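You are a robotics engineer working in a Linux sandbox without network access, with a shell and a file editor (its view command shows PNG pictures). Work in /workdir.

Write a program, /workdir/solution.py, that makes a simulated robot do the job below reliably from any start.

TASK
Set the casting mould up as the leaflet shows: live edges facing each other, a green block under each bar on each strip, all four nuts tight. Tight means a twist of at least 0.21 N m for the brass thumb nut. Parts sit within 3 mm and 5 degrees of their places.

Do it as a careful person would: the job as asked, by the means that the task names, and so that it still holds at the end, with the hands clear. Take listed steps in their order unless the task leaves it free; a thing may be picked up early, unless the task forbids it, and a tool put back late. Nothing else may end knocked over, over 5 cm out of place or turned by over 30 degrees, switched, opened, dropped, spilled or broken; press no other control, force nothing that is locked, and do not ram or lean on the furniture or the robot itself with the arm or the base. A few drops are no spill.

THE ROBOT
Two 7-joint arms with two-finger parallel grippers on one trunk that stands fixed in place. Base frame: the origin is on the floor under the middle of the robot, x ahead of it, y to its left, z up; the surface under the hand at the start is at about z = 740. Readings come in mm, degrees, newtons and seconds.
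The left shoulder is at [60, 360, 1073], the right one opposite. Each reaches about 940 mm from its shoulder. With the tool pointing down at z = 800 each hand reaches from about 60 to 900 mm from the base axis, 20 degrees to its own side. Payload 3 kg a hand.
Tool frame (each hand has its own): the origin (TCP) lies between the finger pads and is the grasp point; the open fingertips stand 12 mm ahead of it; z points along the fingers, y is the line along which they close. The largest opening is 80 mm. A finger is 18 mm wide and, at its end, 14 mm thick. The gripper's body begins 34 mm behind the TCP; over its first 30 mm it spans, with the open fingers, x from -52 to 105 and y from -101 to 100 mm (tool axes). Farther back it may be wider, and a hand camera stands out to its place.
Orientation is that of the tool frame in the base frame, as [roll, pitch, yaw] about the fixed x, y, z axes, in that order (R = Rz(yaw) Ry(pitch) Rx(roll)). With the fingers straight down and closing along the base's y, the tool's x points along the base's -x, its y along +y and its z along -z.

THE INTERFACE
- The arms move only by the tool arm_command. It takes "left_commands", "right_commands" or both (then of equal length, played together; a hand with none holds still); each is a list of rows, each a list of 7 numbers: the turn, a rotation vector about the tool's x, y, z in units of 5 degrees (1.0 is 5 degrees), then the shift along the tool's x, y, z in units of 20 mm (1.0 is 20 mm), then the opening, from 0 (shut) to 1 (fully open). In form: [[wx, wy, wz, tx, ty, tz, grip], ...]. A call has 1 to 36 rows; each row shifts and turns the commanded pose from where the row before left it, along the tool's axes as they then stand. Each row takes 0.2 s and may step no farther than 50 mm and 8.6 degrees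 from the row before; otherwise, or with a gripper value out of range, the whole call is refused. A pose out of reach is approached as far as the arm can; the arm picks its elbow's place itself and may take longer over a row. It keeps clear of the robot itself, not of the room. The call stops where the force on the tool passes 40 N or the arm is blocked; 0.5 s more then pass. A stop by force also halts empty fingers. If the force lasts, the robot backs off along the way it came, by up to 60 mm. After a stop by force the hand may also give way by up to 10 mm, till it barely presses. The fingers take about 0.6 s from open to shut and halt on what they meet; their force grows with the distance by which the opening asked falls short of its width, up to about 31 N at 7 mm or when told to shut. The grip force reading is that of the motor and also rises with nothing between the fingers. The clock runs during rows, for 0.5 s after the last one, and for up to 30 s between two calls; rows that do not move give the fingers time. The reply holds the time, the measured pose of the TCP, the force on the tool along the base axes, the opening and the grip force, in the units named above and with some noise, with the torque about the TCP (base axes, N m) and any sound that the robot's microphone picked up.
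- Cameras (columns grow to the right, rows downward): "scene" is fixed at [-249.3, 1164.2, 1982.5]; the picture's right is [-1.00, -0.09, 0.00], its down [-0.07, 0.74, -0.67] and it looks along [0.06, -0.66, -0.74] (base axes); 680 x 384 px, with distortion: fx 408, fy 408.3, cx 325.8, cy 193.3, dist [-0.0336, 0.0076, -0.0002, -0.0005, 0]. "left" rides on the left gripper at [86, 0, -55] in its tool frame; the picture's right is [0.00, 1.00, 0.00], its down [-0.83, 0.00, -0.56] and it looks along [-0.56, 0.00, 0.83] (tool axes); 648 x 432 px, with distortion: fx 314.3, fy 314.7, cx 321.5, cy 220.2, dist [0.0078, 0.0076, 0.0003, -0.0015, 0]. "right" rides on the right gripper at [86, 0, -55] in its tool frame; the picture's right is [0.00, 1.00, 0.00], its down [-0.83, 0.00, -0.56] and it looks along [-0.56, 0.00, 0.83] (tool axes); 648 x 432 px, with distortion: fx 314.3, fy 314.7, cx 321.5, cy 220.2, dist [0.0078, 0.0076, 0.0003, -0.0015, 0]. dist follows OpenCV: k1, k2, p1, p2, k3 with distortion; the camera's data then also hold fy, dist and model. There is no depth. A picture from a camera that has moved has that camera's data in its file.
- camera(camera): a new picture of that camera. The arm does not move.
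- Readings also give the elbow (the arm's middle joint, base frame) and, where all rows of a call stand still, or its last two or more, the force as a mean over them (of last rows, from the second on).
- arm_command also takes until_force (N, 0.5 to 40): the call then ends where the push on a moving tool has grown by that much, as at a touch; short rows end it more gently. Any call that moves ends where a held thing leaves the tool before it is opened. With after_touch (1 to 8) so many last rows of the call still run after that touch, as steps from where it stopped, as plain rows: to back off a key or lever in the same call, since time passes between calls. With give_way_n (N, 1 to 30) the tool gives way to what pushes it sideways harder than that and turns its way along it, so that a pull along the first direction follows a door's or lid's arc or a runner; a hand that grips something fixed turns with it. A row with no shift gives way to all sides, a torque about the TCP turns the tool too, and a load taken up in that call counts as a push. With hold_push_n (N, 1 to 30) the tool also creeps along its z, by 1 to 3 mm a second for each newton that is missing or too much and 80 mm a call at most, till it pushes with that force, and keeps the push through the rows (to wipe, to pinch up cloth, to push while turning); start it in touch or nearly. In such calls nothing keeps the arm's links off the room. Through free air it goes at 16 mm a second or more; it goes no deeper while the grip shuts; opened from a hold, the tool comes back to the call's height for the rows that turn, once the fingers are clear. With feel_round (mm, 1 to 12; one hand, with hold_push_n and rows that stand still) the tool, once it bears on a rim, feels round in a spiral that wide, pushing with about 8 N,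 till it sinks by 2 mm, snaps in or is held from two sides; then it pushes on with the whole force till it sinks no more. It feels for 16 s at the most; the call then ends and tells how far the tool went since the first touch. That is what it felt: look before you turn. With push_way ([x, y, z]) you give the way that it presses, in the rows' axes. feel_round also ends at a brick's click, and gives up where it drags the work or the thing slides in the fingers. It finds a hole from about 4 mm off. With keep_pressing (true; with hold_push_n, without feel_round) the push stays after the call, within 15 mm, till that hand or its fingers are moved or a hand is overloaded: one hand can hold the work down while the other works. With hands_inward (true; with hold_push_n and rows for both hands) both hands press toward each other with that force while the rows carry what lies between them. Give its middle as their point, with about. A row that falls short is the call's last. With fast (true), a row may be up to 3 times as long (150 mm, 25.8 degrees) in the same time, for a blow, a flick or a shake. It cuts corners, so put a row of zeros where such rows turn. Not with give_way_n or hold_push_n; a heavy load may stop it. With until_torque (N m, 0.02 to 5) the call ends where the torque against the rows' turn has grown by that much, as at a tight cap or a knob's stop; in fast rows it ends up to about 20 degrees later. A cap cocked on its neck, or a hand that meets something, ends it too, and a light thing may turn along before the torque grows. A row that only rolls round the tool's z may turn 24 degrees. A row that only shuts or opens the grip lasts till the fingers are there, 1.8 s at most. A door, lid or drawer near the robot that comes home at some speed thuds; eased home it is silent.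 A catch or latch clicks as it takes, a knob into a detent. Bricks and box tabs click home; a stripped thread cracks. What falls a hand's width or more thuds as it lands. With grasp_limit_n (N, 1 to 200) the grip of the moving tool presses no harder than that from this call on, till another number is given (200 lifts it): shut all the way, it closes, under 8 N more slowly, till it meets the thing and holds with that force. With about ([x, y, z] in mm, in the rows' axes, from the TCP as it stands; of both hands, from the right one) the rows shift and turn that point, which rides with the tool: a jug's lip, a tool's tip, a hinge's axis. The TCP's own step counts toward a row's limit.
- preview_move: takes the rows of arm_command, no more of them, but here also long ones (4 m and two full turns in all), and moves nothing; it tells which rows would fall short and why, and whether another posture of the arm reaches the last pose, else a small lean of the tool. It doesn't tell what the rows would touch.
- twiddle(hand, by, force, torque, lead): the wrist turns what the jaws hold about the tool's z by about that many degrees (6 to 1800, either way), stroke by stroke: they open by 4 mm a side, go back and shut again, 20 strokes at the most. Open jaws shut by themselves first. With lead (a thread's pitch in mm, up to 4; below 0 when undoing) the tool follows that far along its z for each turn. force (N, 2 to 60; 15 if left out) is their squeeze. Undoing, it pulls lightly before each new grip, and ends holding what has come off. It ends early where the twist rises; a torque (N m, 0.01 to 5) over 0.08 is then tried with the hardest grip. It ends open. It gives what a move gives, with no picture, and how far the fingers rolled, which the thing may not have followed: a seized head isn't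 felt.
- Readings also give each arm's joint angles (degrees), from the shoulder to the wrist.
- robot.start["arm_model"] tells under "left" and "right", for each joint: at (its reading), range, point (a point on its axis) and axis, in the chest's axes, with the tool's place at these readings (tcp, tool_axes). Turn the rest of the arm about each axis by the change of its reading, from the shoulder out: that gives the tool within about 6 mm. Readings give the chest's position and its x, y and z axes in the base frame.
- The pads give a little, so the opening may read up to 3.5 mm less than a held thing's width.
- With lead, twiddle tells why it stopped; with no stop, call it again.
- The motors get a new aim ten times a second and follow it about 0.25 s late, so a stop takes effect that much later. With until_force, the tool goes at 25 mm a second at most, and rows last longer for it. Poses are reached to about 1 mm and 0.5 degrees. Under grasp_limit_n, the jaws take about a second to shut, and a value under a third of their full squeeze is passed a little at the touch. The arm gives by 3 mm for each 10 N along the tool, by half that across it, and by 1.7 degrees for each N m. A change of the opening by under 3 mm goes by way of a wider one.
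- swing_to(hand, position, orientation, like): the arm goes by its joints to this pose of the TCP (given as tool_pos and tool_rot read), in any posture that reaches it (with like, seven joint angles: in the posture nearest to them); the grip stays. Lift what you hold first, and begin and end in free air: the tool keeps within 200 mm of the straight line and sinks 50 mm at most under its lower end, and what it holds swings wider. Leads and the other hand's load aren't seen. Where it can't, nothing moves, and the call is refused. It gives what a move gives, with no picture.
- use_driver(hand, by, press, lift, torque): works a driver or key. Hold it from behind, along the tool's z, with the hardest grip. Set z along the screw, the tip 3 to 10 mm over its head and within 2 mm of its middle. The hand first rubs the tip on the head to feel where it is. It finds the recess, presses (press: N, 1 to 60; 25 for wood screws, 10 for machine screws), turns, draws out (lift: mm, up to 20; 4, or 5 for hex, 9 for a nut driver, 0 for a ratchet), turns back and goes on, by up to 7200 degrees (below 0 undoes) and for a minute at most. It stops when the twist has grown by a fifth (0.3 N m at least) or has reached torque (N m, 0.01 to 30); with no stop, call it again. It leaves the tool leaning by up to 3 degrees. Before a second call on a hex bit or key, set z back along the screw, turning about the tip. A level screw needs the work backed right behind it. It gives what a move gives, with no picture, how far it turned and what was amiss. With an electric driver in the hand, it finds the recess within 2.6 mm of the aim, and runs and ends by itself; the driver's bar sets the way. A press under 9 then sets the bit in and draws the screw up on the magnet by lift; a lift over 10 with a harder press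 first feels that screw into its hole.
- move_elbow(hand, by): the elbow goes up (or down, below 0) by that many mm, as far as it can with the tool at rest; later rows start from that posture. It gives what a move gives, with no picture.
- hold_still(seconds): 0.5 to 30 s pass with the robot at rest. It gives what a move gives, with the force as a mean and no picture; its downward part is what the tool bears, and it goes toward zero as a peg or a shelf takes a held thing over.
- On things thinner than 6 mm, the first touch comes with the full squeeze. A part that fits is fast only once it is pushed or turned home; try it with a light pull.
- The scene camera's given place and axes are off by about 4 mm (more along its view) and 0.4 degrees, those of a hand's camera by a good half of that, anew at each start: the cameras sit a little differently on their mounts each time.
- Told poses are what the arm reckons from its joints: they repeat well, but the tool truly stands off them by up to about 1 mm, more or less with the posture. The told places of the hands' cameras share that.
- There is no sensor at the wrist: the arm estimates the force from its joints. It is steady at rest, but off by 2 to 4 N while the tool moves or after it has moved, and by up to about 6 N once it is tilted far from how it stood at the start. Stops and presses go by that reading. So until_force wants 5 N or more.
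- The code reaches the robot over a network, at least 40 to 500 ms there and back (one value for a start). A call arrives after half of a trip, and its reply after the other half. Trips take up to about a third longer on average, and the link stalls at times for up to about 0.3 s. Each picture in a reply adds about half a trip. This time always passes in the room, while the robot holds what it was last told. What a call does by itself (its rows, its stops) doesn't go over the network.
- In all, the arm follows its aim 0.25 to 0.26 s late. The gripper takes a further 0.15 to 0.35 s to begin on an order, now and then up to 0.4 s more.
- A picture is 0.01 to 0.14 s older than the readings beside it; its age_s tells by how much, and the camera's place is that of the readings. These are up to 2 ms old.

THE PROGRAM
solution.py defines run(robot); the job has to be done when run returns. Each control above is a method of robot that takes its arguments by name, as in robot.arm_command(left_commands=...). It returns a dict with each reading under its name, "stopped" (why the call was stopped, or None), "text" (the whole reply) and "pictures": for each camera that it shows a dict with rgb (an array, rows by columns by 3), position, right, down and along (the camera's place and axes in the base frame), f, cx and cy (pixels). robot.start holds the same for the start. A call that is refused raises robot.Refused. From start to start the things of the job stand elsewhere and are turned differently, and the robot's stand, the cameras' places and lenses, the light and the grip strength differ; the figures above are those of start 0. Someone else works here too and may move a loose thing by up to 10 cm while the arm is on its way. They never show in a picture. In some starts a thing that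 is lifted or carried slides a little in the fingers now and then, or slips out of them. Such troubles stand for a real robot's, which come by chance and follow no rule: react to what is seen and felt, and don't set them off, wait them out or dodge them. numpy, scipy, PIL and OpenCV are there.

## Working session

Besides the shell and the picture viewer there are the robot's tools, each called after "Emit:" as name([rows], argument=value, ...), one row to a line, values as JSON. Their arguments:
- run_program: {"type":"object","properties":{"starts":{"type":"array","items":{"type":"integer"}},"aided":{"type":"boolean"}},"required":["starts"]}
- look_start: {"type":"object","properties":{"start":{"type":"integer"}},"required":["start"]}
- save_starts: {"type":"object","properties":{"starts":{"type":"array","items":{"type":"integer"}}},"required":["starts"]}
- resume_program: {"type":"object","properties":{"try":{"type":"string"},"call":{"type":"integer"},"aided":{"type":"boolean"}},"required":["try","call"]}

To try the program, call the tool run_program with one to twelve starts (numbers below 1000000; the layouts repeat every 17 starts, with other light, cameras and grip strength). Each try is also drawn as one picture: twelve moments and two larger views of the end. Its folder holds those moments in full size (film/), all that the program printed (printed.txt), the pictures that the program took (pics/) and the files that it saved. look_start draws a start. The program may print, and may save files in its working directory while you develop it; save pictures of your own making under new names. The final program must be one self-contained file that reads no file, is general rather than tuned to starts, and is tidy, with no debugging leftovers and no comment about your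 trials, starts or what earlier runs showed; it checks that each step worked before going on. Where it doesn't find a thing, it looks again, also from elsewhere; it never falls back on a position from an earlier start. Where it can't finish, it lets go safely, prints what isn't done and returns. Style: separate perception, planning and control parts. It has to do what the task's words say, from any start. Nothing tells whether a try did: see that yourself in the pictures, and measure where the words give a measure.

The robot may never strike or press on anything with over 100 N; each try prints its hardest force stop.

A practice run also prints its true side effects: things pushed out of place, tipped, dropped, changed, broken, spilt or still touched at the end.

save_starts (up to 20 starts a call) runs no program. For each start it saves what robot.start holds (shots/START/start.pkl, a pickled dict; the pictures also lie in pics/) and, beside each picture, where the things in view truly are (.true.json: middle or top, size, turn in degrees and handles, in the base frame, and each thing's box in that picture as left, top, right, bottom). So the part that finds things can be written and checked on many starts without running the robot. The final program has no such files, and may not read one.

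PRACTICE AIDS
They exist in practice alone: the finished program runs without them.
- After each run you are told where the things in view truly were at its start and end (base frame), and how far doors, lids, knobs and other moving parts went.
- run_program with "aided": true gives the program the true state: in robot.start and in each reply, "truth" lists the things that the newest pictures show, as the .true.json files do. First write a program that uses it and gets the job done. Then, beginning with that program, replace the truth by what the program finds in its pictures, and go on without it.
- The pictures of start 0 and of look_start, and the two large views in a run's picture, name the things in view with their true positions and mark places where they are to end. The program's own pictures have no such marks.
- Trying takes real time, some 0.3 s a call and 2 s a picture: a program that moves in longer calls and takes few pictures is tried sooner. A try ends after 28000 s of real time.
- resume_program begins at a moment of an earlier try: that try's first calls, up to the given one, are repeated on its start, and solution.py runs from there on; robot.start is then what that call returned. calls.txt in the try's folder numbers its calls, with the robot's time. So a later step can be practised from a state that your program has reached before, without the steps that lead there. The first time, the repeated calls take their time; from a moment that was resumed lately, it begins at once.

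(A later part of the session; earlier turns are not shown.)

View /tmp/m0.png

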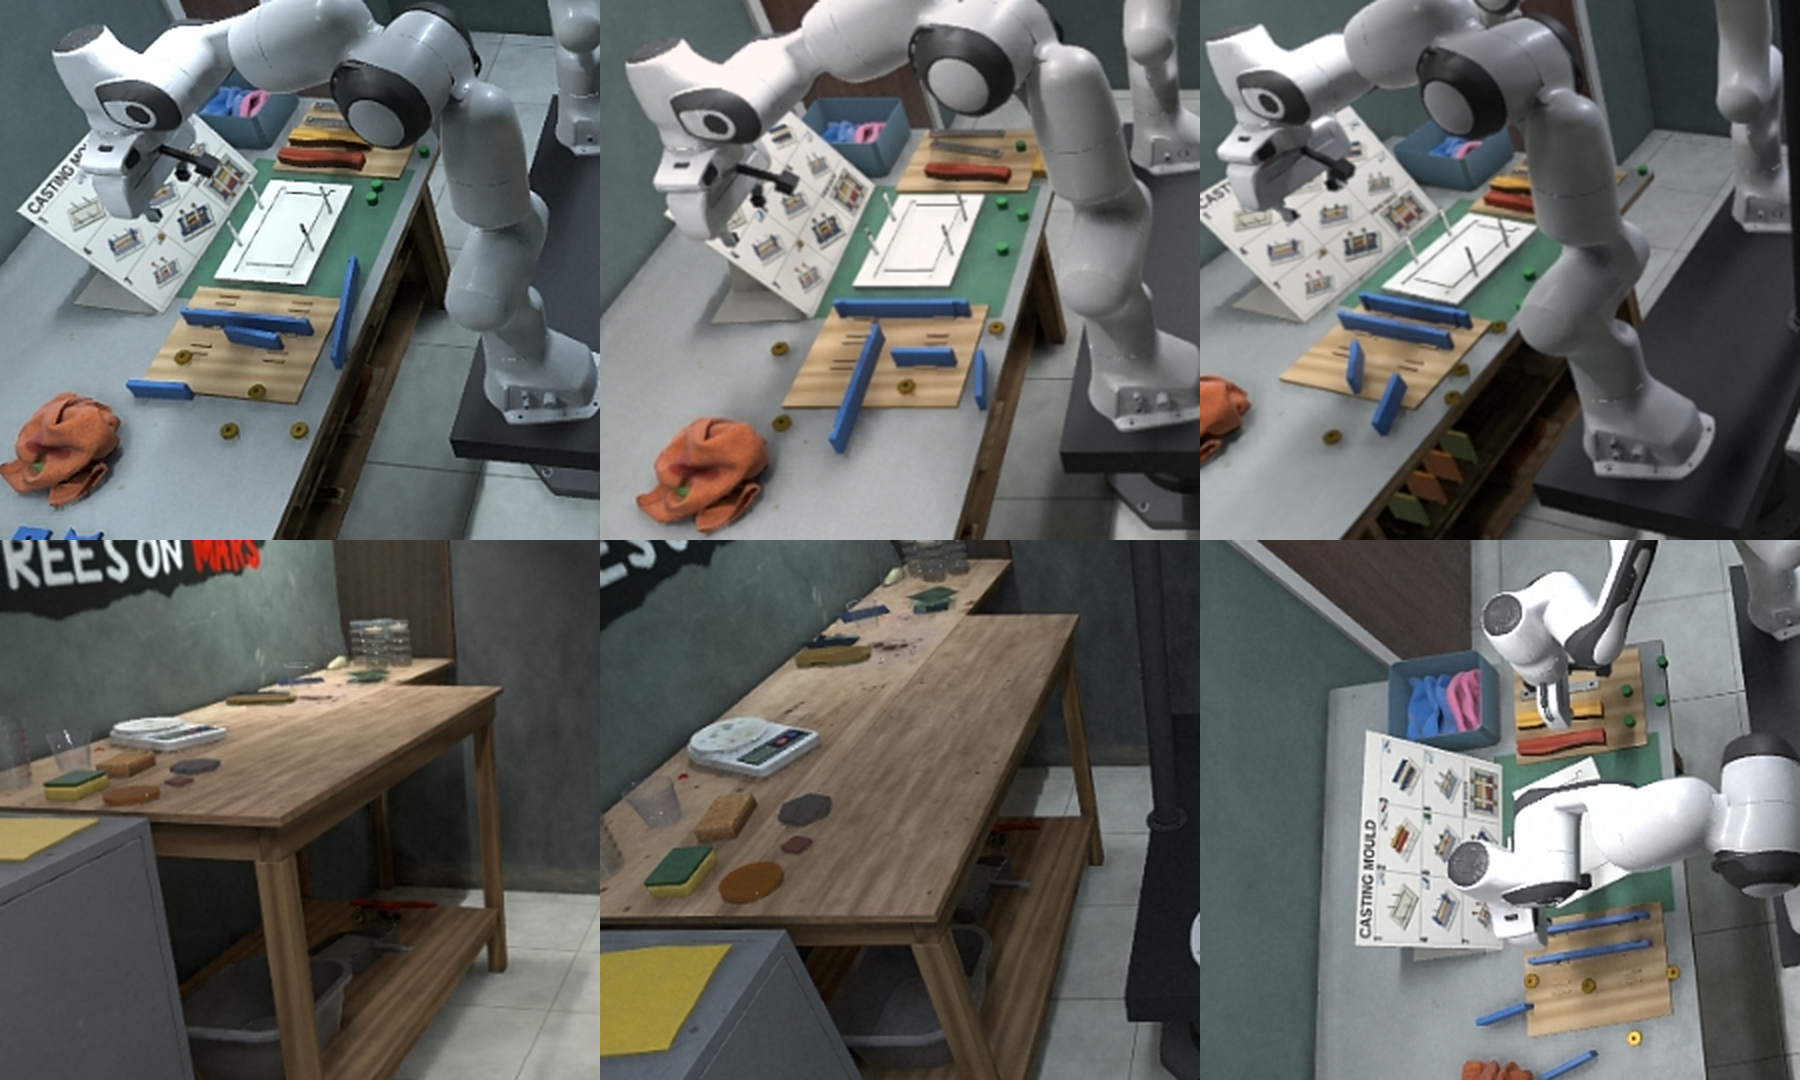

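```bash
cd /workdir; cat > /tmp/lst.py <<'E'
import json,glob,sys,pickle
ab={'brass thumb nut':'nut','hold-down bar':'bar','long mould wall':'long','short mould wall':'short','mould base':'BASE','pressure block':'blk','red live-edge strip':'red','yellow live-edge strip':'yel'}
for s in range(6,17):
    seen={}
    for c in ['scene','left','right']:
        d=json.load(open(f'shots/{s}/pics/000_{c}.true.json'))
        for t in d['things']:
            seen[(t['name'],tuple(t.get('centre',[0])))]=t
    print('==',s,len(seen))
    out=[]
    for k in sorted(seen):
        t=seen[k]
        if t['name'] in ab and 'size' in t:
            out.append('%s%s y%d%s'%(ab[t['name']],[int(v) for v in t['centre']],t['yaw'],' TILT%d'%t['tilt'] if t['tilt'] else ''))
        else: out.append(str({a:b for a,b in t.items() if a!='box'}))
    print('; '.join(out))
E
python3 /tmp/lst.py | sed 's/\.0//g'
python3 - <<'E'
from PIL import Image
import pickle
ims=[Image.open(f'/workdir/shots/{s}/pics/000_scene.png') for s in range(17)]
for k in range(2):
    W=Image.new('RGB',(680*3,384*3))
    for i,im in enumerate(ims[k*9:k*9+9]): W.paste(im,((i%3)*680,(i//3)*384))
    W.save(f'/tmp/m{k}.png')
for s in range(17):
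    d=pickle.load(open(f'/workdir/shots/{s}/start.pkl','rb'))
    p=d['pictures']
    print(s,p['scene']['position'],p['scene']['f'],p['scene']['rgb'].shape,p['left']['f'],p['left']['rgb'].shape,d['left_tool_pos'],d['right_tool_pos'],d['chest position'])
E
```

```text
== 6 16
nut[406, 256, 751] y-85 TILT40; nut[624, 459, 747] y124; bar[490, -267, 755] y-180; bar[506, -312, 755] y-5; long[450, 295, 770] y180; long[450, 355, 770] y0; BASE[436, 73, 787] y158; {'name': 'pink polishing cloth', 'centre': [697, -252, 765], 'corners': [[641, -159, 751], [662, -351, 753], [726, -351, 747], [721, -159, 745]], 'top_z': 801, 'own_corners': [[726, -351, 747], [639, -310, 747], [641, -159, 751], [721, -192, 745]], 'lies_open': 0.3}; blk[281, -265, 751] y94; blk[315, -206, 760] y-37; blk[335, -160, 760] y-72; blk[369, -264, 760] y142; red[477, -137, 761] y-5; short[536, 532, 767] y-86 TILT7; {'name': 'wall parts board', 'centre': [450, 385, 748], 'size': [240, 300, 16], 'yaw': -90, 'tilt': 0, 'foot_top_z': [740, 756]}; yel[514, -219, 761] y-2
== 7 16
nut[428, 591, 747] y-78; nut[467, 503, 756] y-17; nut[587, 529, 747] y47; nut[620, 238, 747] y25; bar[590, -325, 755] y-180; bar[590, -267, 755] y-180; long[550, 295, 770] y180; long[550, 355, 770] y0; BASE[530, 80, 787] y167; blk[621, -76, 751] y115; blk[635, -126, 760] y126; red[478, -108, 761] y10; short[526, 424, 770] y-53; short[776, 469, 761] y-29; {'name': 'timber parts board', 'centre': [550, -225, 744], 'size': [250, 300, 9], 'yaw': -90, 'tilt': 0, 'foot_top_z': [740, 749]}; yel[590, -198, 761] y-180
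== 8 16
nut[723, 416, 747] y46; bar[534, -364, 755] y-5; bar[590, -317, 755] y-180; long[550, 245, 770] y-180; long[550, 305, 770] y0; BASE[519, 34, 787] y95; blk[346, -308, 751] y20; blk[377, -71, 751] y-14; blk[381, -215, 752] y88 TILT90; blk[384, -354, 751] y-33; red[590, -178, 761] y-180; short[596, 450, 770] y52; short[625, 365, 770] y-180; {'name': 'timber parts board', 'centre': [550, -275, 744], 'size': [250, 300, 9], 'yaw': -90, 'tilt': 0, 'foot_top_z': [740, 749]}; {'name': 'wall parts board', 'centre': [550, 335, 748], 'size': [240, 300, 16], 'yaw': -90, 'tilt': 0, 'foot_top_z': [740, 756]}; yel[590, -248, 761] y-180
== 9 16
nut[394, 357, 749] y1 TILT14; nut[519, 677, 747] y-141; nut[652, 554, 756] y158; bar[590, -225, 755] y-180; bar[590, -167, 755] y-180; long[550, 395, 770] y-180; long[550, 455, 770] y0; BASE[553, 175, 787] y-92; blk[355, 52, 751] y94; blk[381, -184, 751] y140; blk[405, 76, 751] y-103; blk[410, -120, 760] y129; red[590, -28, 761] y-180; short[618, 663, 761] y-107; short[692, 495, 770] y4; yel[590, -98, 761] y-180
== 10 16
nut[302, 229, 747] y-108; nut[442, 731, 747] y91; nut[452, 573, 756] y146; nut[669, 541, 747] y-74; bar[490, -225, 755] y-180; bar[490, -167, 755] y-180; {'name': 'laundry basket', 'centre': [740, -155, 790], 'size': [200, 210, 100], 'yaw': -90, 'tilt': 0, 'foot_top_z': [740, 840]}; long[273, 428, 761] y-89; long[450, 455, 770] y0; BASE[484, 194, 787] y-92; {'name': 'pink polishing cloth', 'centre': [697, -152, 765], 'corners': [[641, -59, 751], [662, -251, 753], [726, -251, 747], [721, -59, 745]], 'top_z': 801, 'own_corners': [[726, -251, 747], [639, -210, 747], [641, -59, 751], [721, -92, 745]], 'lies_open': 0.3}; blk[352, 76, 751] y-180; red[490, -28, 761] y-180; short[391, 661, 761] y-97; short[572, 567, 770] y120; yel[490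, -98, 761] y-180
== 11 16
nut[407, 528, 747] y-22; nut[462, 352, 756] y106; nut[483, 439, 756] y64; bar[490, -325, 755] y-180; bar[490, -267, 755] y-180; long[301, 134, 761] y76; long[602, 105, 761] y90; BASE[458, 99, 787] y-91; blk[265, -251, 751] y61; blk[281, -195, 751] y26; blk[340, -321, 760] y-179; blk[341, -154, 760] y99; red[490, -128, 761] y-180; short[277, 434, 761] y92; short[592, 429, 770] y159; yel[490, -198, 761] y-180
== 12 16
nut[297, 54, 747] y29; nut[345, 363, 757] y-39 TILT7; nut[589, 493, 747] y-66; bar[490, -375, 755] y-180; bar[490, -317, 755] y-180; long[434, 414, 770] y90; long[450, 245, 770] y-180; BASE[472, 28, 787] y-90; blk[281, -302, 751] y163; blk[303, -28, 751] y52; blk[334, -154, 760] y44; blk[359, -388, 760] y-175; red[490, -178, 761] y-180; short[274, 206, 761] y-105; short[637, 428, 766] y6 TILT6; yel[467, -257, 761] y-173
== 13 16
nut[448, 542, 747] y-83; nut[454, 317, 757] y-35 TILT7; nut[661, 221, 750] y90 TILT40; nut[730, 313, 747] y-35; bar[542, -378, 755] y180; bar[542, -320, 755] y180; long[367, 448, 770] y103; long[500, 245, 770] y-180; BASE[494, 39, 787] y-83; blk[327, -211, 751] y98; blk[327, -167, 752] y94 TILT90; blk[332, -30, 751] y-147; red[542, -181, 761] y180; short[536, 487, 766] y-128 TILT7; short[788, 418, 761] y-116; yel[542, -251, 761] y180
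== 14 16
nut[381, 441, 747] y155; nut[433, 71, 747] y-85; nut[647, 206, 749] y-67 TILT15; nut[689, 377, 756] y98; bar[534, -297, 755] y-4; bar[590, -375, 755] y-180; long[550, 245, 770] y-180; long[550, 305, 770] y0; BASE[588, 19, 787] y-90; blk[359, -84, 751] y-82; blk[368, -284, 751] y46; blk[410, -158, 760] y110; red[590, -178, 761] y-180; short[533, 359, 770] y20; short[755, 271, 761] y-171; yel[590, -248, 761] y-180
== 15 16
nut[408, 173, 759] y-12 TILT39; nut[509, 136, 757] y15 TILT6; nut[692, 101, 753] y-7 TILT90; bar[590, -475, 755] y-180; bar[590, -417, 755] y-180; long[498, 391, 761] y3; long[550, 205, 770] y0; BASE[582, -76, 787] y-93; blk[366, -325, 751] y-174; blk[369, -257, 751] y-158; blk[437, -208, 751] y173; blk[454, -446, 760] y-99; red[590, -278, 761] y-180; short[415, 57, 761] y-82; short[696, 326, 770] y-17; yel[590, -348, 761] y-180
== 16 16
nut[364, 372, 747] y-92; nut[365, 439, 747] y89; nut[681, 462, 756] y17; bar[590, -325, 755] y-180; bar[590, -267, 755] y-180; long[550, 295, 770] y180; long[550, 355, 770] y0; BASE[594, 81, 787] y-93; blk[372, 168, 751] y106; blk[381, -157, 751] y145; blk[382, -325, 751] y-59; blk[408, -21, 751] y-173; red[590, -128, 761] y-180; short[510, 460, 770] y-159; short[625, 415, 770] y180; yel[590, -198, 761] y-180
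0 [-249.3 1164.2 1982.5] 408.0 (384, 680, 3) 314.3 (432, 648, 3) [602.1, 309.8, 1104.5] [593.4, -174.6, 1011.4] [-0.1, -0.2, 1073.0]
1 [-129.5 1224.8 1823. ] 391.7 (384, 680, 3) 314.3 (432, 648, 3) [630.5, 288.5, 1064.8] [534.8, -257.3, 1097.8] [0.1, -0.0, 1073.0]
2 [-538.9 1167.4 1816.5] 403.7 (384, 680, 3) 314.3 (432, 648, 3) [580.6, 311.0, 1112.7] [615.6, -264.3, 1089.1] [0.0, 0.2, 1073.0]
3 [   22.2 -1751.5  1349.6] 459.3 (384, 680, 3) 314.3 (432, 648, 3) [451.6, 307.5, 1016.8] [482.8, -50.1, 1032.1] [0.2, 0.0, 1073.1]
4 [-1.0000e+00 -1.2914e+03  1.6846e+03] 364.8 (384, 680, 3) 314.3 (432, 648, 3) [510.5, 247.1, 1039.8] [507.3, -202.8, 1093.5] [0.1, -0.2, 1073.1]
5 [  28.5  649.9 2344.7] 376.5 (384, 680, 3) 314.3 (432, 648, 3) [547.4, 330.6, 1016.8] [481.2, -63.2, 1030.4] [-0.1, 0.2, 1073.0]
6 [ -223.6 -1598.1  1569.9] 442.0 (384, 680, 3) 314.3 (432, 648, 3) [456.9, 296.9, 1021.4] [629.4, -101.3, 1085.6] [0.3, 0.1, 1072.9]
7 [-512.  1371.6 1786. ] 392.5 (384, 680, 3) 314.3 (432, 648, 3) [582.7, 375.2, 1078.3] [645.8, -159.8, 1005.3] [-0.2, 0.0, 1073.0]
8 [ -103.5 -1738.5  1348.3] 453.9 (384, 680, 3) 314.3 (432, 648, 3) [604.6, 262.5, 997.2] [543.8, -243.9, 1027.4] [-0.0, -0.1, 1072.8]
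9 [ -18.2 1476.8 1747.1] 395.9 (384, 680, 3) 314.3 (432, 648, 3) [466.9, 445.4, 1099.4] [595.7, -40.1, 1077.3] [0.0, -0.1, 1072.8]
10 [-654.6 1470.3 2295.9] 488.8 (384, 680, 3) 314.3 (432, 648, 3) [482.4, 469.0, 1114.8] [649.0, -36.4, 1098.6] [-0.0, -0.1, 1072.9]
11 [  12.9  532.  2319.4] 372.5 (384, 680, 3) 314.3 (432, 648, 3) [540.5, 367.2, 1020.7] [543.7, -177.9, 1109.9] [0.1, 0.1, 1073.1]
12 [  31.6 1203.8 1905.3] 409.1 (384, 680, 3) 314.3 (432, 648, 3) [566.1, 246.1, 1078.7] [538.3, -127.0, 1061.5] [0.2, -0.1, 1073.0]
13 [-182.1 1318.5 1879.1] 391.6 (384, 680, 3) 314.3 (432, 648, 3) [610.8, 212.9, 1047.7] [589.0, -232.3, 1035.4] [0.1, 0.1, 1073.0]
14 [-121.4 1242.  1836.8] 400.0 (384, 680, 3) 314.3 (432, 648, 3) [667.7, 149.9, 1101.3] [551.6, -334.2, 1034.0] [-0.0, -0.1, 1072.9]
15 [ -150.4 -1634.9  1870.7] 449.6 (384, 680, 3) 314.3 (432, 648, 3) [522.7, 96.3, 1017.5] [531.0, -308.1, 1114.3] [-0.1, -0.1, 1073.0]
16 [   19.8 -1347.3  1335.2] 358.4 (384, 680, 3) 314.3 (432, 648, 3) [443.0, 366.6, 1024.8] [640.8, -142.2, 995.0] [0.0, -0.1, 1073.0]
```

View /tmp/m0.png

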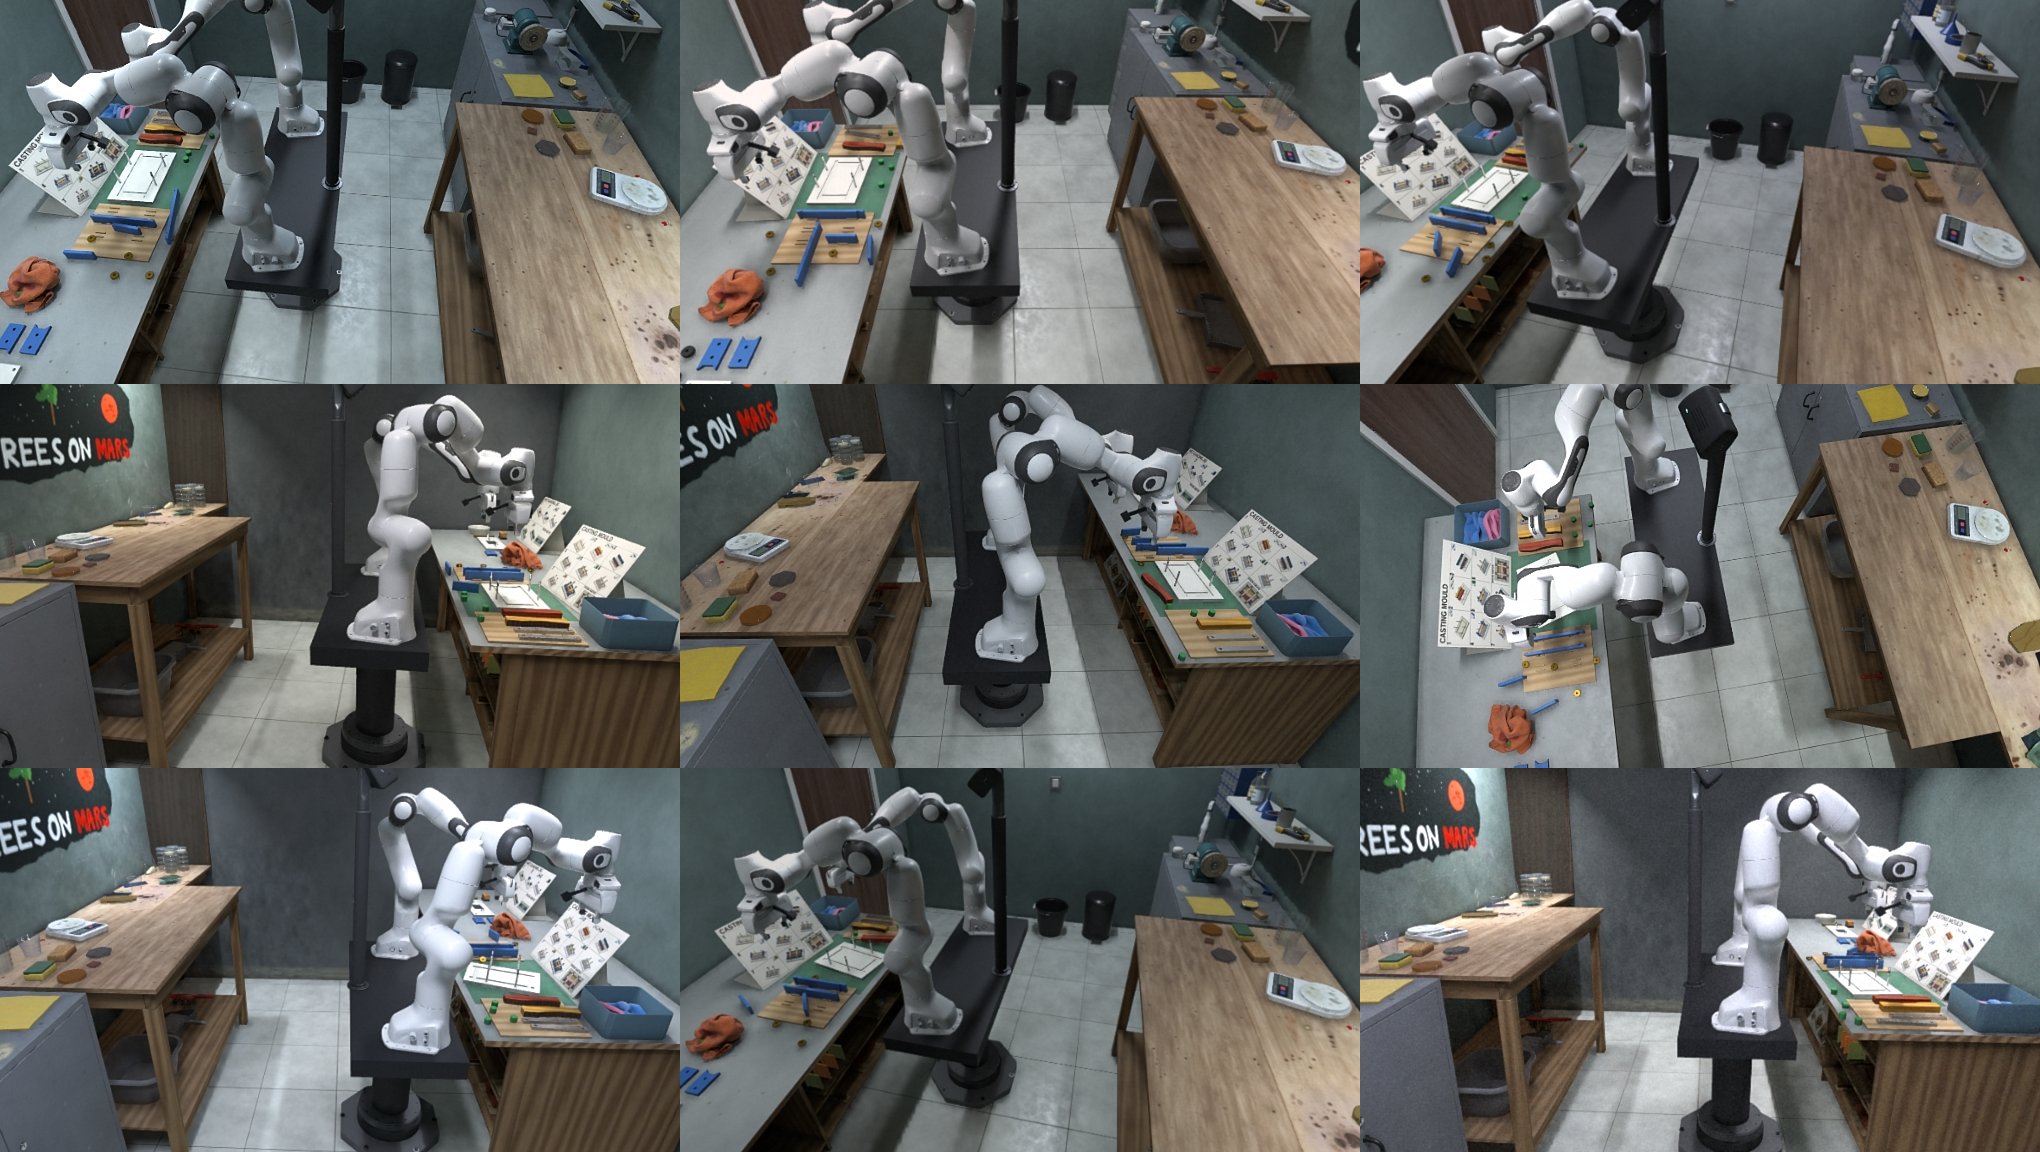

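View /tmp/m1.png

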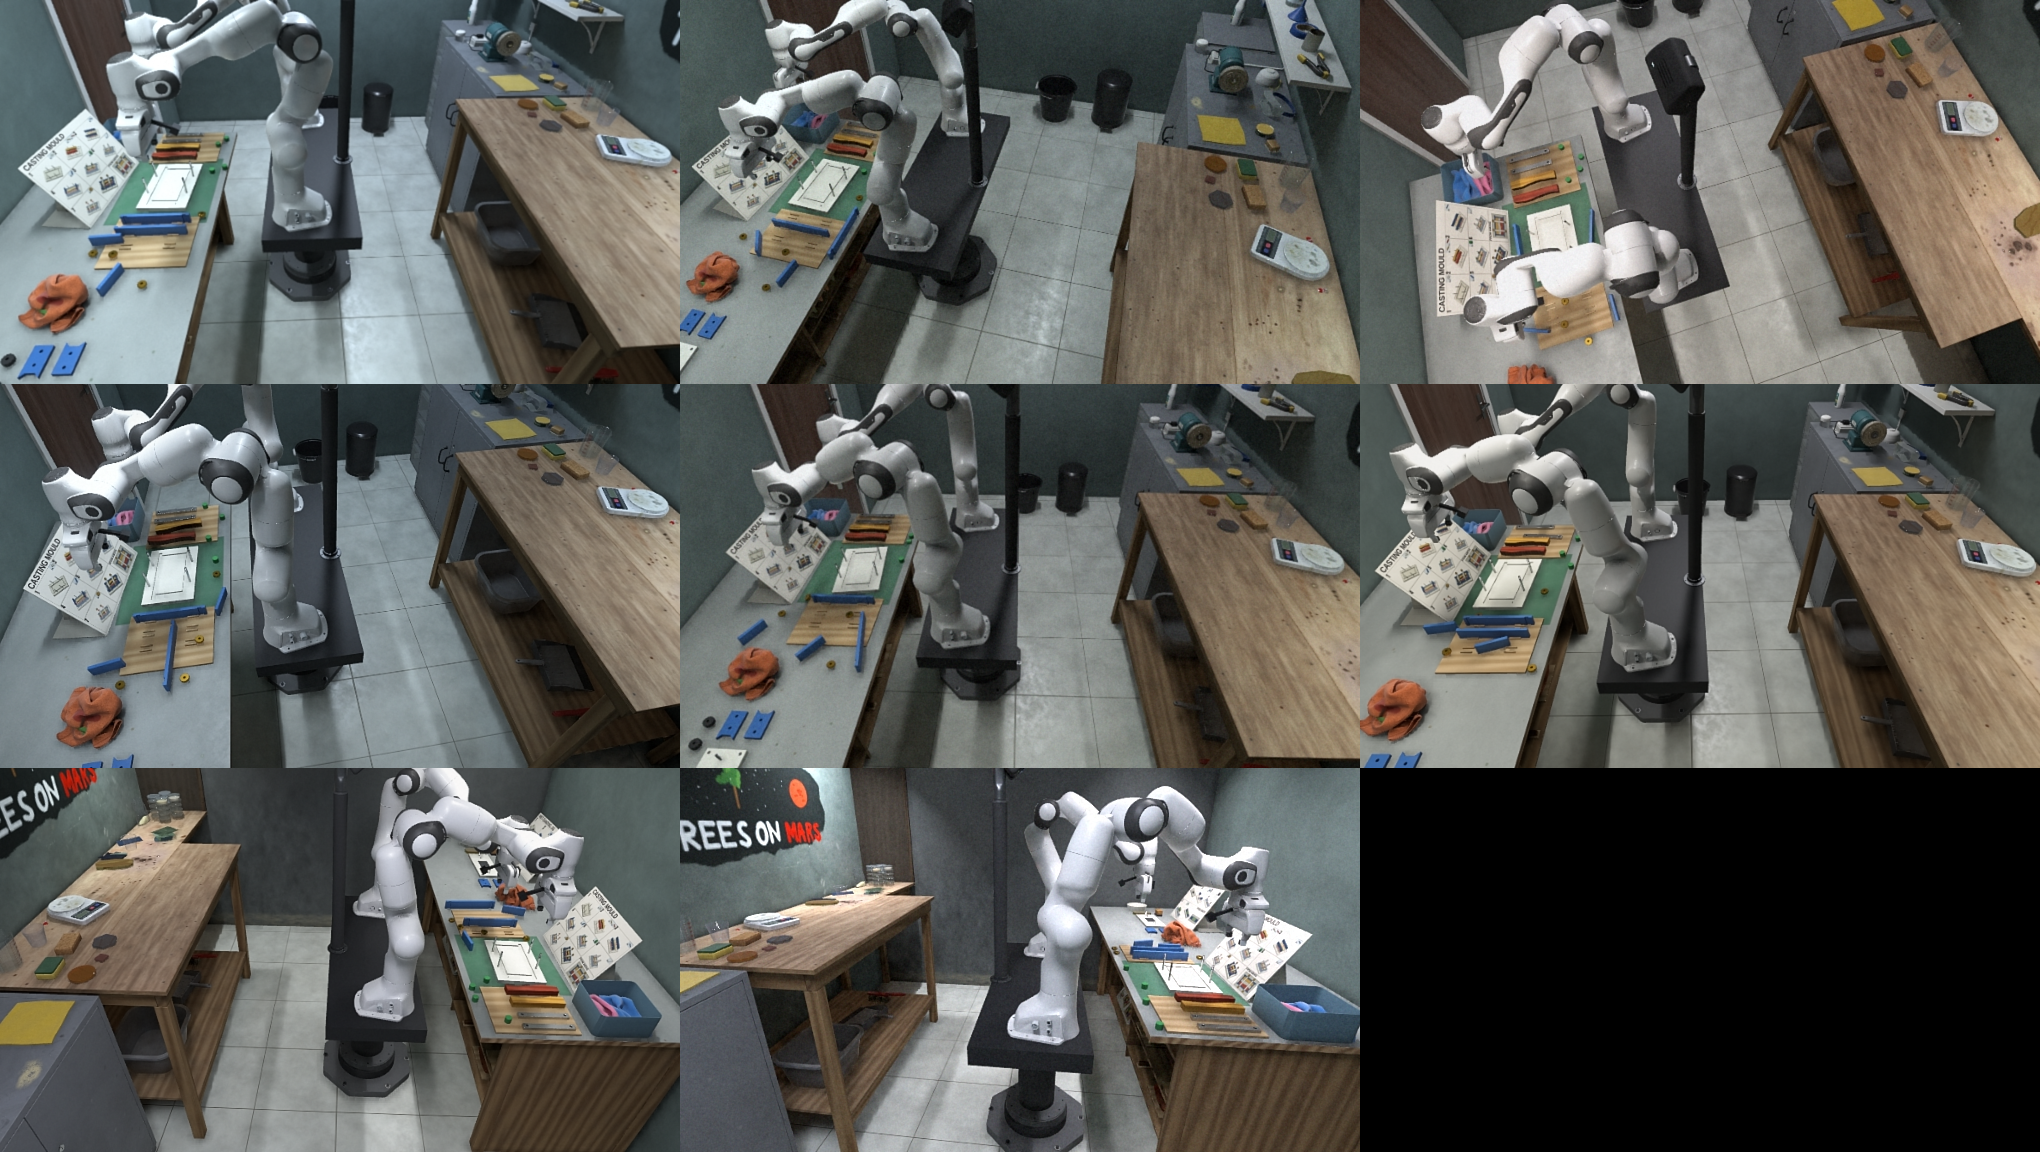

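```bash
mkdir -p /workdir/dev; cd /workdir; cat > dev/lib0.py <<'E'
import numpy as np, math, time, pickle
from scipy.spatial.transform import Rotation as Rot
def R_of(rpy): return Rot.from_euler('xyz',rpy,degrees=True).as_matrix()
def rpy_of(R): return Rot.from_matrix(R).as_euler('xyz',degrees=True).tolist()
def Rz(a): return Rot.from_euler('z',a,degrees=True).as_matrix()
def Ry(a): return Rot.from_euler('y',a,degrees=True).as_matrix()
def Rx(a): return Rot.from_euler('x',a,degrees=True).as_matrix()
DOWN=np.diag([-1.,1,-1])
class B:
    def __init__(s,robot):
        s.r=robot; s.last=robot.start; s.grip={'left':1.,'right':1.}
    def pose(s,h): return np.array(s.last[h+'_tool_pos']),R_of(s.last[h+'_tool_rot'])
    def rows(s,p0,R0,p1,R1,g,step=45,ang=8):
        rv=Rot.from_matrix(R0.T@R1).as_rotvec()
        n=max(1,int(math.ceil(max(np.linalg.norm(p1-p0)/step,np.degrees(np.linalg.norm(rv))/ang))))
        out=[];R=R0;dR=Rot.from_rotvec(rv/n).as_matrix()
        for i in range(n):
            out.append(list(np.degrees(rv/n)/5)+list(R.T@(p1-p0)/n/20)+[g]); R=R@dR
        return [[float(x) for x in r] for r in out]
    def move(s,h,p,R=None,g=None,step=45,ang=8,**kw):
        p0,R0=s.pose(h)
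        if R is None: R=R0
        if g is not None: s.grip[h]=g
        rows=s.rows(p0,R0,np.array(p,float),R,s.grip[h],step,ang)
        for i in range(0,len(rows),36):
            s.last=s.r.arm_command(**{h+'_commands':rows[i:i+36]},**kw)
        pp,RR=s.pose(h)
        print(h,'move',np.round(p,1),'err',np.round(pp-p,1),'ang %.1f'%np.degrees(Rot.from_matrix(RR.T@R).magnitude()),s.last['stopped'],'F',s.last[h+'_force'],'w',s.last[h+'_width'],'t',s.last['t'],list(s.last.get('pictures',{})))
        return s.last
    def pic(s,h):
        r=s.r.camera(camera=h); return r['pictures'][h]
E
cat dev/lib0.py > solution.py; cat >> solution.py <<'E'
def run(robot):
    import os,sys
    print(os.getcwd(), os.listdir('.'), sys.version, os.cpu_count())
    print([a for a in dir(robot) if not a.startswith('_')])
    b=B(robot)
    print(robot.start.get('truth'))
    r=b.move('right',[560,-330,1050],DOWN)
    print(r['text']); print(r.keys())
    b.move('left',[700,60,1010],Ry(-8)@DOWN)
    r=robot.camera(camera='left'); print(r['text']); print(r.keys())
    b.move('left',[770,170,940],Ry(-10)@DOWN); b.pic('left')
    b.move('left',[770,50,940],Ry(-10)@DOWN); b.pic('left')
    b.move('left',[770,-70,940],Ry(-10)@DOWN); b.pic('left')
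    b.move('left',[770,-70,1050],Ry(-10)@DOWN)
    b.move('left',[850,-70,1060],Ry(-10)@DOWN); b.pic('left')
    b.move('left',[850,50,1060],Ry(-10)@DOWN); b.pic('left')
    b.move('left',[850,170,1060],Ry(-10)@DOWN); b.pic('left')
    b.move('left',[600,50,950],DOWN); b.pic('left')
    b.move('left',[600,50,900],Ry(25)@DOWN); b.pic('left')
    b.move('left',[550,350,900],DOWN); b.pic('left')
    b.move('right',[600,-230,880],DOWN); b.pic('right')
    b.move('right',[450,-150,850],DOWN); b.pic('right')
    print(robot.preview_move(left_commands=[[0,0,0,-30,0,0,1]])['text'])
E
```

```text
(no output)
```

Emit:
run_program(starts=[0], aided=true)

```text
start 0: the program ran to its end; ended at 26 s after 27 calls; force stops 0; side effects: none; picture: runs/003_start0/film.png
truly, at the start (base frame, mm): mould base middle [631.0, 51.0, 787.0], turned -89.0 degrees; long mould wall middle [428.0, 251.0, 761.0], turned 101.0 degrees; short mould wall middle [571.0, 342.0, 770.0], turned -5.0 degrees; red live-edge strip middle [639.0, -169.0, 761.0], turned 180.0 degrees; hold-down bar middle [639.0, -307.0, 755.0], turned 180.0 degrees; long mould wall middle [600.0, 305.0, 770.0], turned 0.0 degrees; short mould wall middle [695.0, 464.0, 761.0], turned 3.0 degrees; yellow live-edge strip middle [639.0, -238.0, 761.0], turned 180.0 degrees; hold-down bar middle [639.0, -365.0, 755.0], turned 180.0 degrees; pressure block middle [487.0, -106.0, 751.0], turned 8.0 degrees; pressure block middle [485.0, -64.0, 751.0], turned 29.0 degrees; pressure block middle [500.0, -257.0, 760.0], turned 48.0 degrees; pressure block middle [417.0, -231.0, 751.0], turned 74.0 degrees; brass thumb nut middle [542.0, 524.0, 747.0], turned -42.0 degrees; brass thumb nut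 middle [522.0, 448.0, 756.0], turned -133.0 degrees; brass thumb nut middle [421.0, 510.0, 747.0], turned 124.0 degrees
truly, at the end (base frame, mm): mould base middle [631.0, 51.0, 787.0], turned -89.0 degrees; long mould wall middle [428.0, 251.0, 761.0], turned 101.0 degrees; short mould wall middle [571.0, 342.0, 770.0], turned -5.0 degrees; red live-edge strip middle [639.0, -169.0, 761.0], turned 180.0 degrees; hold-down bar middle [639.0, -307.0, 755.0], turned 180.0 degrees; long mould wall middle [600.0, 305.0, 770.0], turned 0.0 degrees; short mould wall middle [695.0, 464.0, 761.0], turned 3.0 degrees; yellow live-edge strip middle [639.0, -238.0, 761.0], turned 180.0 degrees; hold-down bar middle [639.0, -365.0, 755.0], turned 180.0 degrees; pressure block middle [487.0, -106.0, 751.0], turned 8.0 degrees; pressure block middle [485.0, -64.0, 751.0], turned 29.0 degrees; pressure block middle [500.0, -257.0, 760.0], turned 48.0 degrees; pressure block middle [417.0, -231.0, 751.0], turned 74.0 degrees; brass thumb nut middle [542.0, 524.0, 747.0], turned -42.0 degrees; brass thumb nut middle [522.0, 448.0, 756.0], turned -133.0 degrees; brass thumb nut middle [421.0, 510.0, 747.0], turned 124.0 degrees
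29, 0.01, 0.02]
left_width: 80.0
left_grasp_force: 0.0
left_joint angles: [5.1, -1.9, 0.2, 115.8, 0.0, 66.1, 5.3]
left_elbow: [132.0, 352.9, 1391.9]
right_tool_pos: [560.2, -330.0, 1049.9]
right_tool_rot: [179.8, 0.1, -179.9]
right_force: [2.0, 0.7, -3.0]
right_torque: [-0.09, 0.07, 0.01]
right_width: 80.0
right_grasp_force: 0.0
right_joint angles: [5.5, -6.6, -2.1, 129.6, -0.1, 57.0, 3.4]
right_elbow: [105.1, -359.0, 1395.9]
right joints allow a turn about the tool's z of: [110.0, -210.0]
chest position: [0.1, -0.0, 1073.0]
chest axes: [[1.0, -0.0001, -0.0002], [0.0001, 1.0, -0.0002], [0.0002, 0.0002, 1.0]]
dict_keys(['stopped', 'text', 't', 'left_tool_pos', 'left_tool_rot', 'left_force', 'left_torque', 'left_width', 'left_grasp_force', 'left_joint angles', 'left_elbow', 'right_tool_pos', 'right_tool_rot', 'right_force', 'right_torque', 'right_width', 'right_grasp_force', 'right_joint angles', 'right_elbow', "right joints allow a turn about the tool's z of", 'chest position', 'chest axes', 'truth', 'pictures'])
left move [ 700   60 1010] err [ 0.2 -0.7 -0.1] ang 0.4 None F [-0.9, -2.6, 0.5] w 80.0 t 3.4 []
taken
dict_keys(['stopped', 'text', 'taken', 'truth', 'pictures'])
left move [770 170 940] err [-0.4 -0.7  0.6] ang 0.3 None F [-1.7, -0.1, 0.1] w 80.0 t 5.0 []
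left move [770  50 940] err [ 1.2  1.5 -0.2] ang 0.4 None F [-0.1, 1.2, -0.1] w 80.0 t 6.5 []
left move [770 -70 940] err [-0.5  0.3  0.4] ang 0.2 None F [-0.5, -0.3, 0.9] w 80.0 t 7.9 []
left move [ 770  -70 1050] err [ -0.8  -0.5 -61.3] ang 0.2 None F [-1.2, -0.9, 0.8] w 80.0 t 9.1 []
left move [ 850  -70 1060] err [-80.8  -0.4 -71.2] ang 0.2 None F [-1.5, 1.1, 2.0] w 80.0 t 10.0 []
left move [ 850   50 1060] err [ -72.7 -104.5  -62.3] ang 0.5 None F [0.2, 0.0, -0.8] w 80.0 t 11.2 []
left move [ 850  170 1060] err [ 0.2 -1.1 -0.3] ang 0.4 None F [-2.1, 0.0, 0.4] w 80.0 t 14.4 []
left move [600  50 950] err [1.  0.9 0. ] ang 0.4 None F [-2.1, 0.0, 0.4] w 80.0 t 17.4 []
left move [600  50 900] err [-0.8 -0.2 -0.3] ang 0.4 None F [-2.5, 0.7, 1.5] w 80.0 t 19.8 []
left move [550 350 900] err [-1.6 -0.3  0.1] ang 0.2 None F [-0.5, -1.2, 0.3] w 80.0 t 22.0 []
right move [ 600 -230  880] err [-0.1  0.1  0.9] ang 0.1 None F [1.1, -1.3, -0.1] w 80.0 t 23.8 []
right move [ 450 -150  850] err [-0.8 -0.3 -0.9] ang 0.2 None F [0.3, 0.0, -1.3] w 80.0 t 25.4 []
left hand would fall short: row 1 (row 1: the arm is stretched; short by 283.0 mm and 0.0 degrees; no clear posture reaches the last pose from here)
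```

```bash
cd /workdir/runs/003_start0; ls . pics film; head -c 1500 printed.txt; cat calls.txt | head -8
python3 - <<'E'
from PIL import Image
import glob
f=sorted(x for x in glob.glob('pics/*.png') if not x.startswith('pics/000'))
print(f)
W=Image.new('RGB',(648*3,432*2))
for i,x in enumerate([f[1],f[2],f[3],f[0],f[5],f[6]]): W.paste(Image.open(x).rotate(180),((i%3)*648,(i//3)*432))
W.save('/tmp/m0.png')
W=Image.new('RGB',(648*3,432*2))
for i,x in enumerate(f[7:]): W.paste(Image.open(x).rotate(180),((i%3)*648,(i//3)*432))
W.save('/tmp/m1.png')
E
```

```text
.:
calls.txt
film
film.png
pics
printed.txt
solution.py

film:
00_0s.png
01_0s.png
02_5s.png
03_5s.png
04_10s.png
05_10s.png
06_17s.png
07_17s.png
08_24s.png
09_24s.png
10_26s.png
11_26s.png

pics:
000_left.json
000_left.png
000_right.json
000_right.png
000_scene.json
000_scene.png
003_left.json
003_left.png
006_left.json
006_left.png
008_left.json
008_left.png
010_left.json
010_left.png
013_left.json
013_left.png
016_left.json
016_left.png
018_left.json
018_left.png
021_left.json
021_left.png
023_left.json
023_left.png
025_left.json
025_left.png
028_right.json
028_right.png
030_right.json
030_right.png
/workdir/runs/003_start0 ['.link', 'solution.py', 'printed.txt', 'pics'] 3.13.15 (main, Aug  5 2026, 12:25:43) [GCC 15.3.0] 2
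['Refused', 'start']
[{'name': 'mould base', 'centre': [631.0, 51.0, 787.0], 'size': [290.0, 190.0, 94.0], 'yaw': -89.0, 'tilt': 0, 'foot_top_z': [740.0, 834.0]}, {'name': 'long mould wall', 'centre': [428.0, 251.0, 761.0], 'size': [250.0, 12.0, 42.0], 'yaw': 101.0, 'tilt': 0, 'foot_top_z': [740.0, 782.0]}, {'name': 'short mould wall', 'centre': [571.0, 342.0, 770.0], 'size': [106.0, 12.0, 42.0], 'yaw': -5.0, 'tilt': 0, 'foot_top_z': [749.0, 791.0]}, {'name': 'red live-edge strip', 'centre': [639.0, -169.0, 761.0], 'size': [196.0, 38.0, 24.0], 'yaw': 180.0, 'tilt': 0, 'foot_top_z': [749.0, 773.0]}, {'name': 'hold-down bar', 'centre': [639.0, -307.0, 755.0], 'size': [184.0, 22.0, 12.0], 'yaw': 180.0, 'tilt': 0, 'foot_top_z': [749.0, 761.0]}, {'name': 'long mould wall', 'centre': [600.0, 305.0, 770.0], 'size': [250.0, 12.0, 42.0], 'yaw': 0.0, 'tilt': 0, 'foot_top_z': [749.0, 791.0]}, {'name': 'short mould wall', 'centre': [695.0, 464.0, 761.0], 'size': [106.0, 12.0, 42.0], 'yaw': 3.0, 'tilt': 0, 'foot_top_z': [740.0, 782.0]}, {'name': 'yellow live-edge strip', 'centre': [639.0, -238.0, 761.0], 'size': [196.0, 38.0, 24.0], 'yaw': 180.0, 'tilt': 0, 'foot_top_z': [749.0, 773.0]}, {'name': 'hold-down bar', 'centre': [639.0, -365.0, 755.0], 'size': [184.0, 22.0, 12.0], 'yaw': 180.0, 'tilt': 0, 'foot_top_z': [749.0, 761.0]}, {'name': 'pressure block', 'centre'1 1.4 s arm_command
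2 3.4 s arm_command
3 3.5 s camera
4 5.0 s arm_command
5 5.2 s camera
6 6.5 s arm_command
7 6.6 s camera
8 7.9 s arm_command
['pics/003_left.png', 'pics/006_left.png', 'pics/008_left.png', 'pics/010_left.png', 'pics/013_left.png', 'pics/016_left.png', 'pics/018_left.png', 'pics/021_left.png', 'pics/023_left.png', 'pics/025_left.png', 'pics/028_right.png', 'pics/030_right.png']
```

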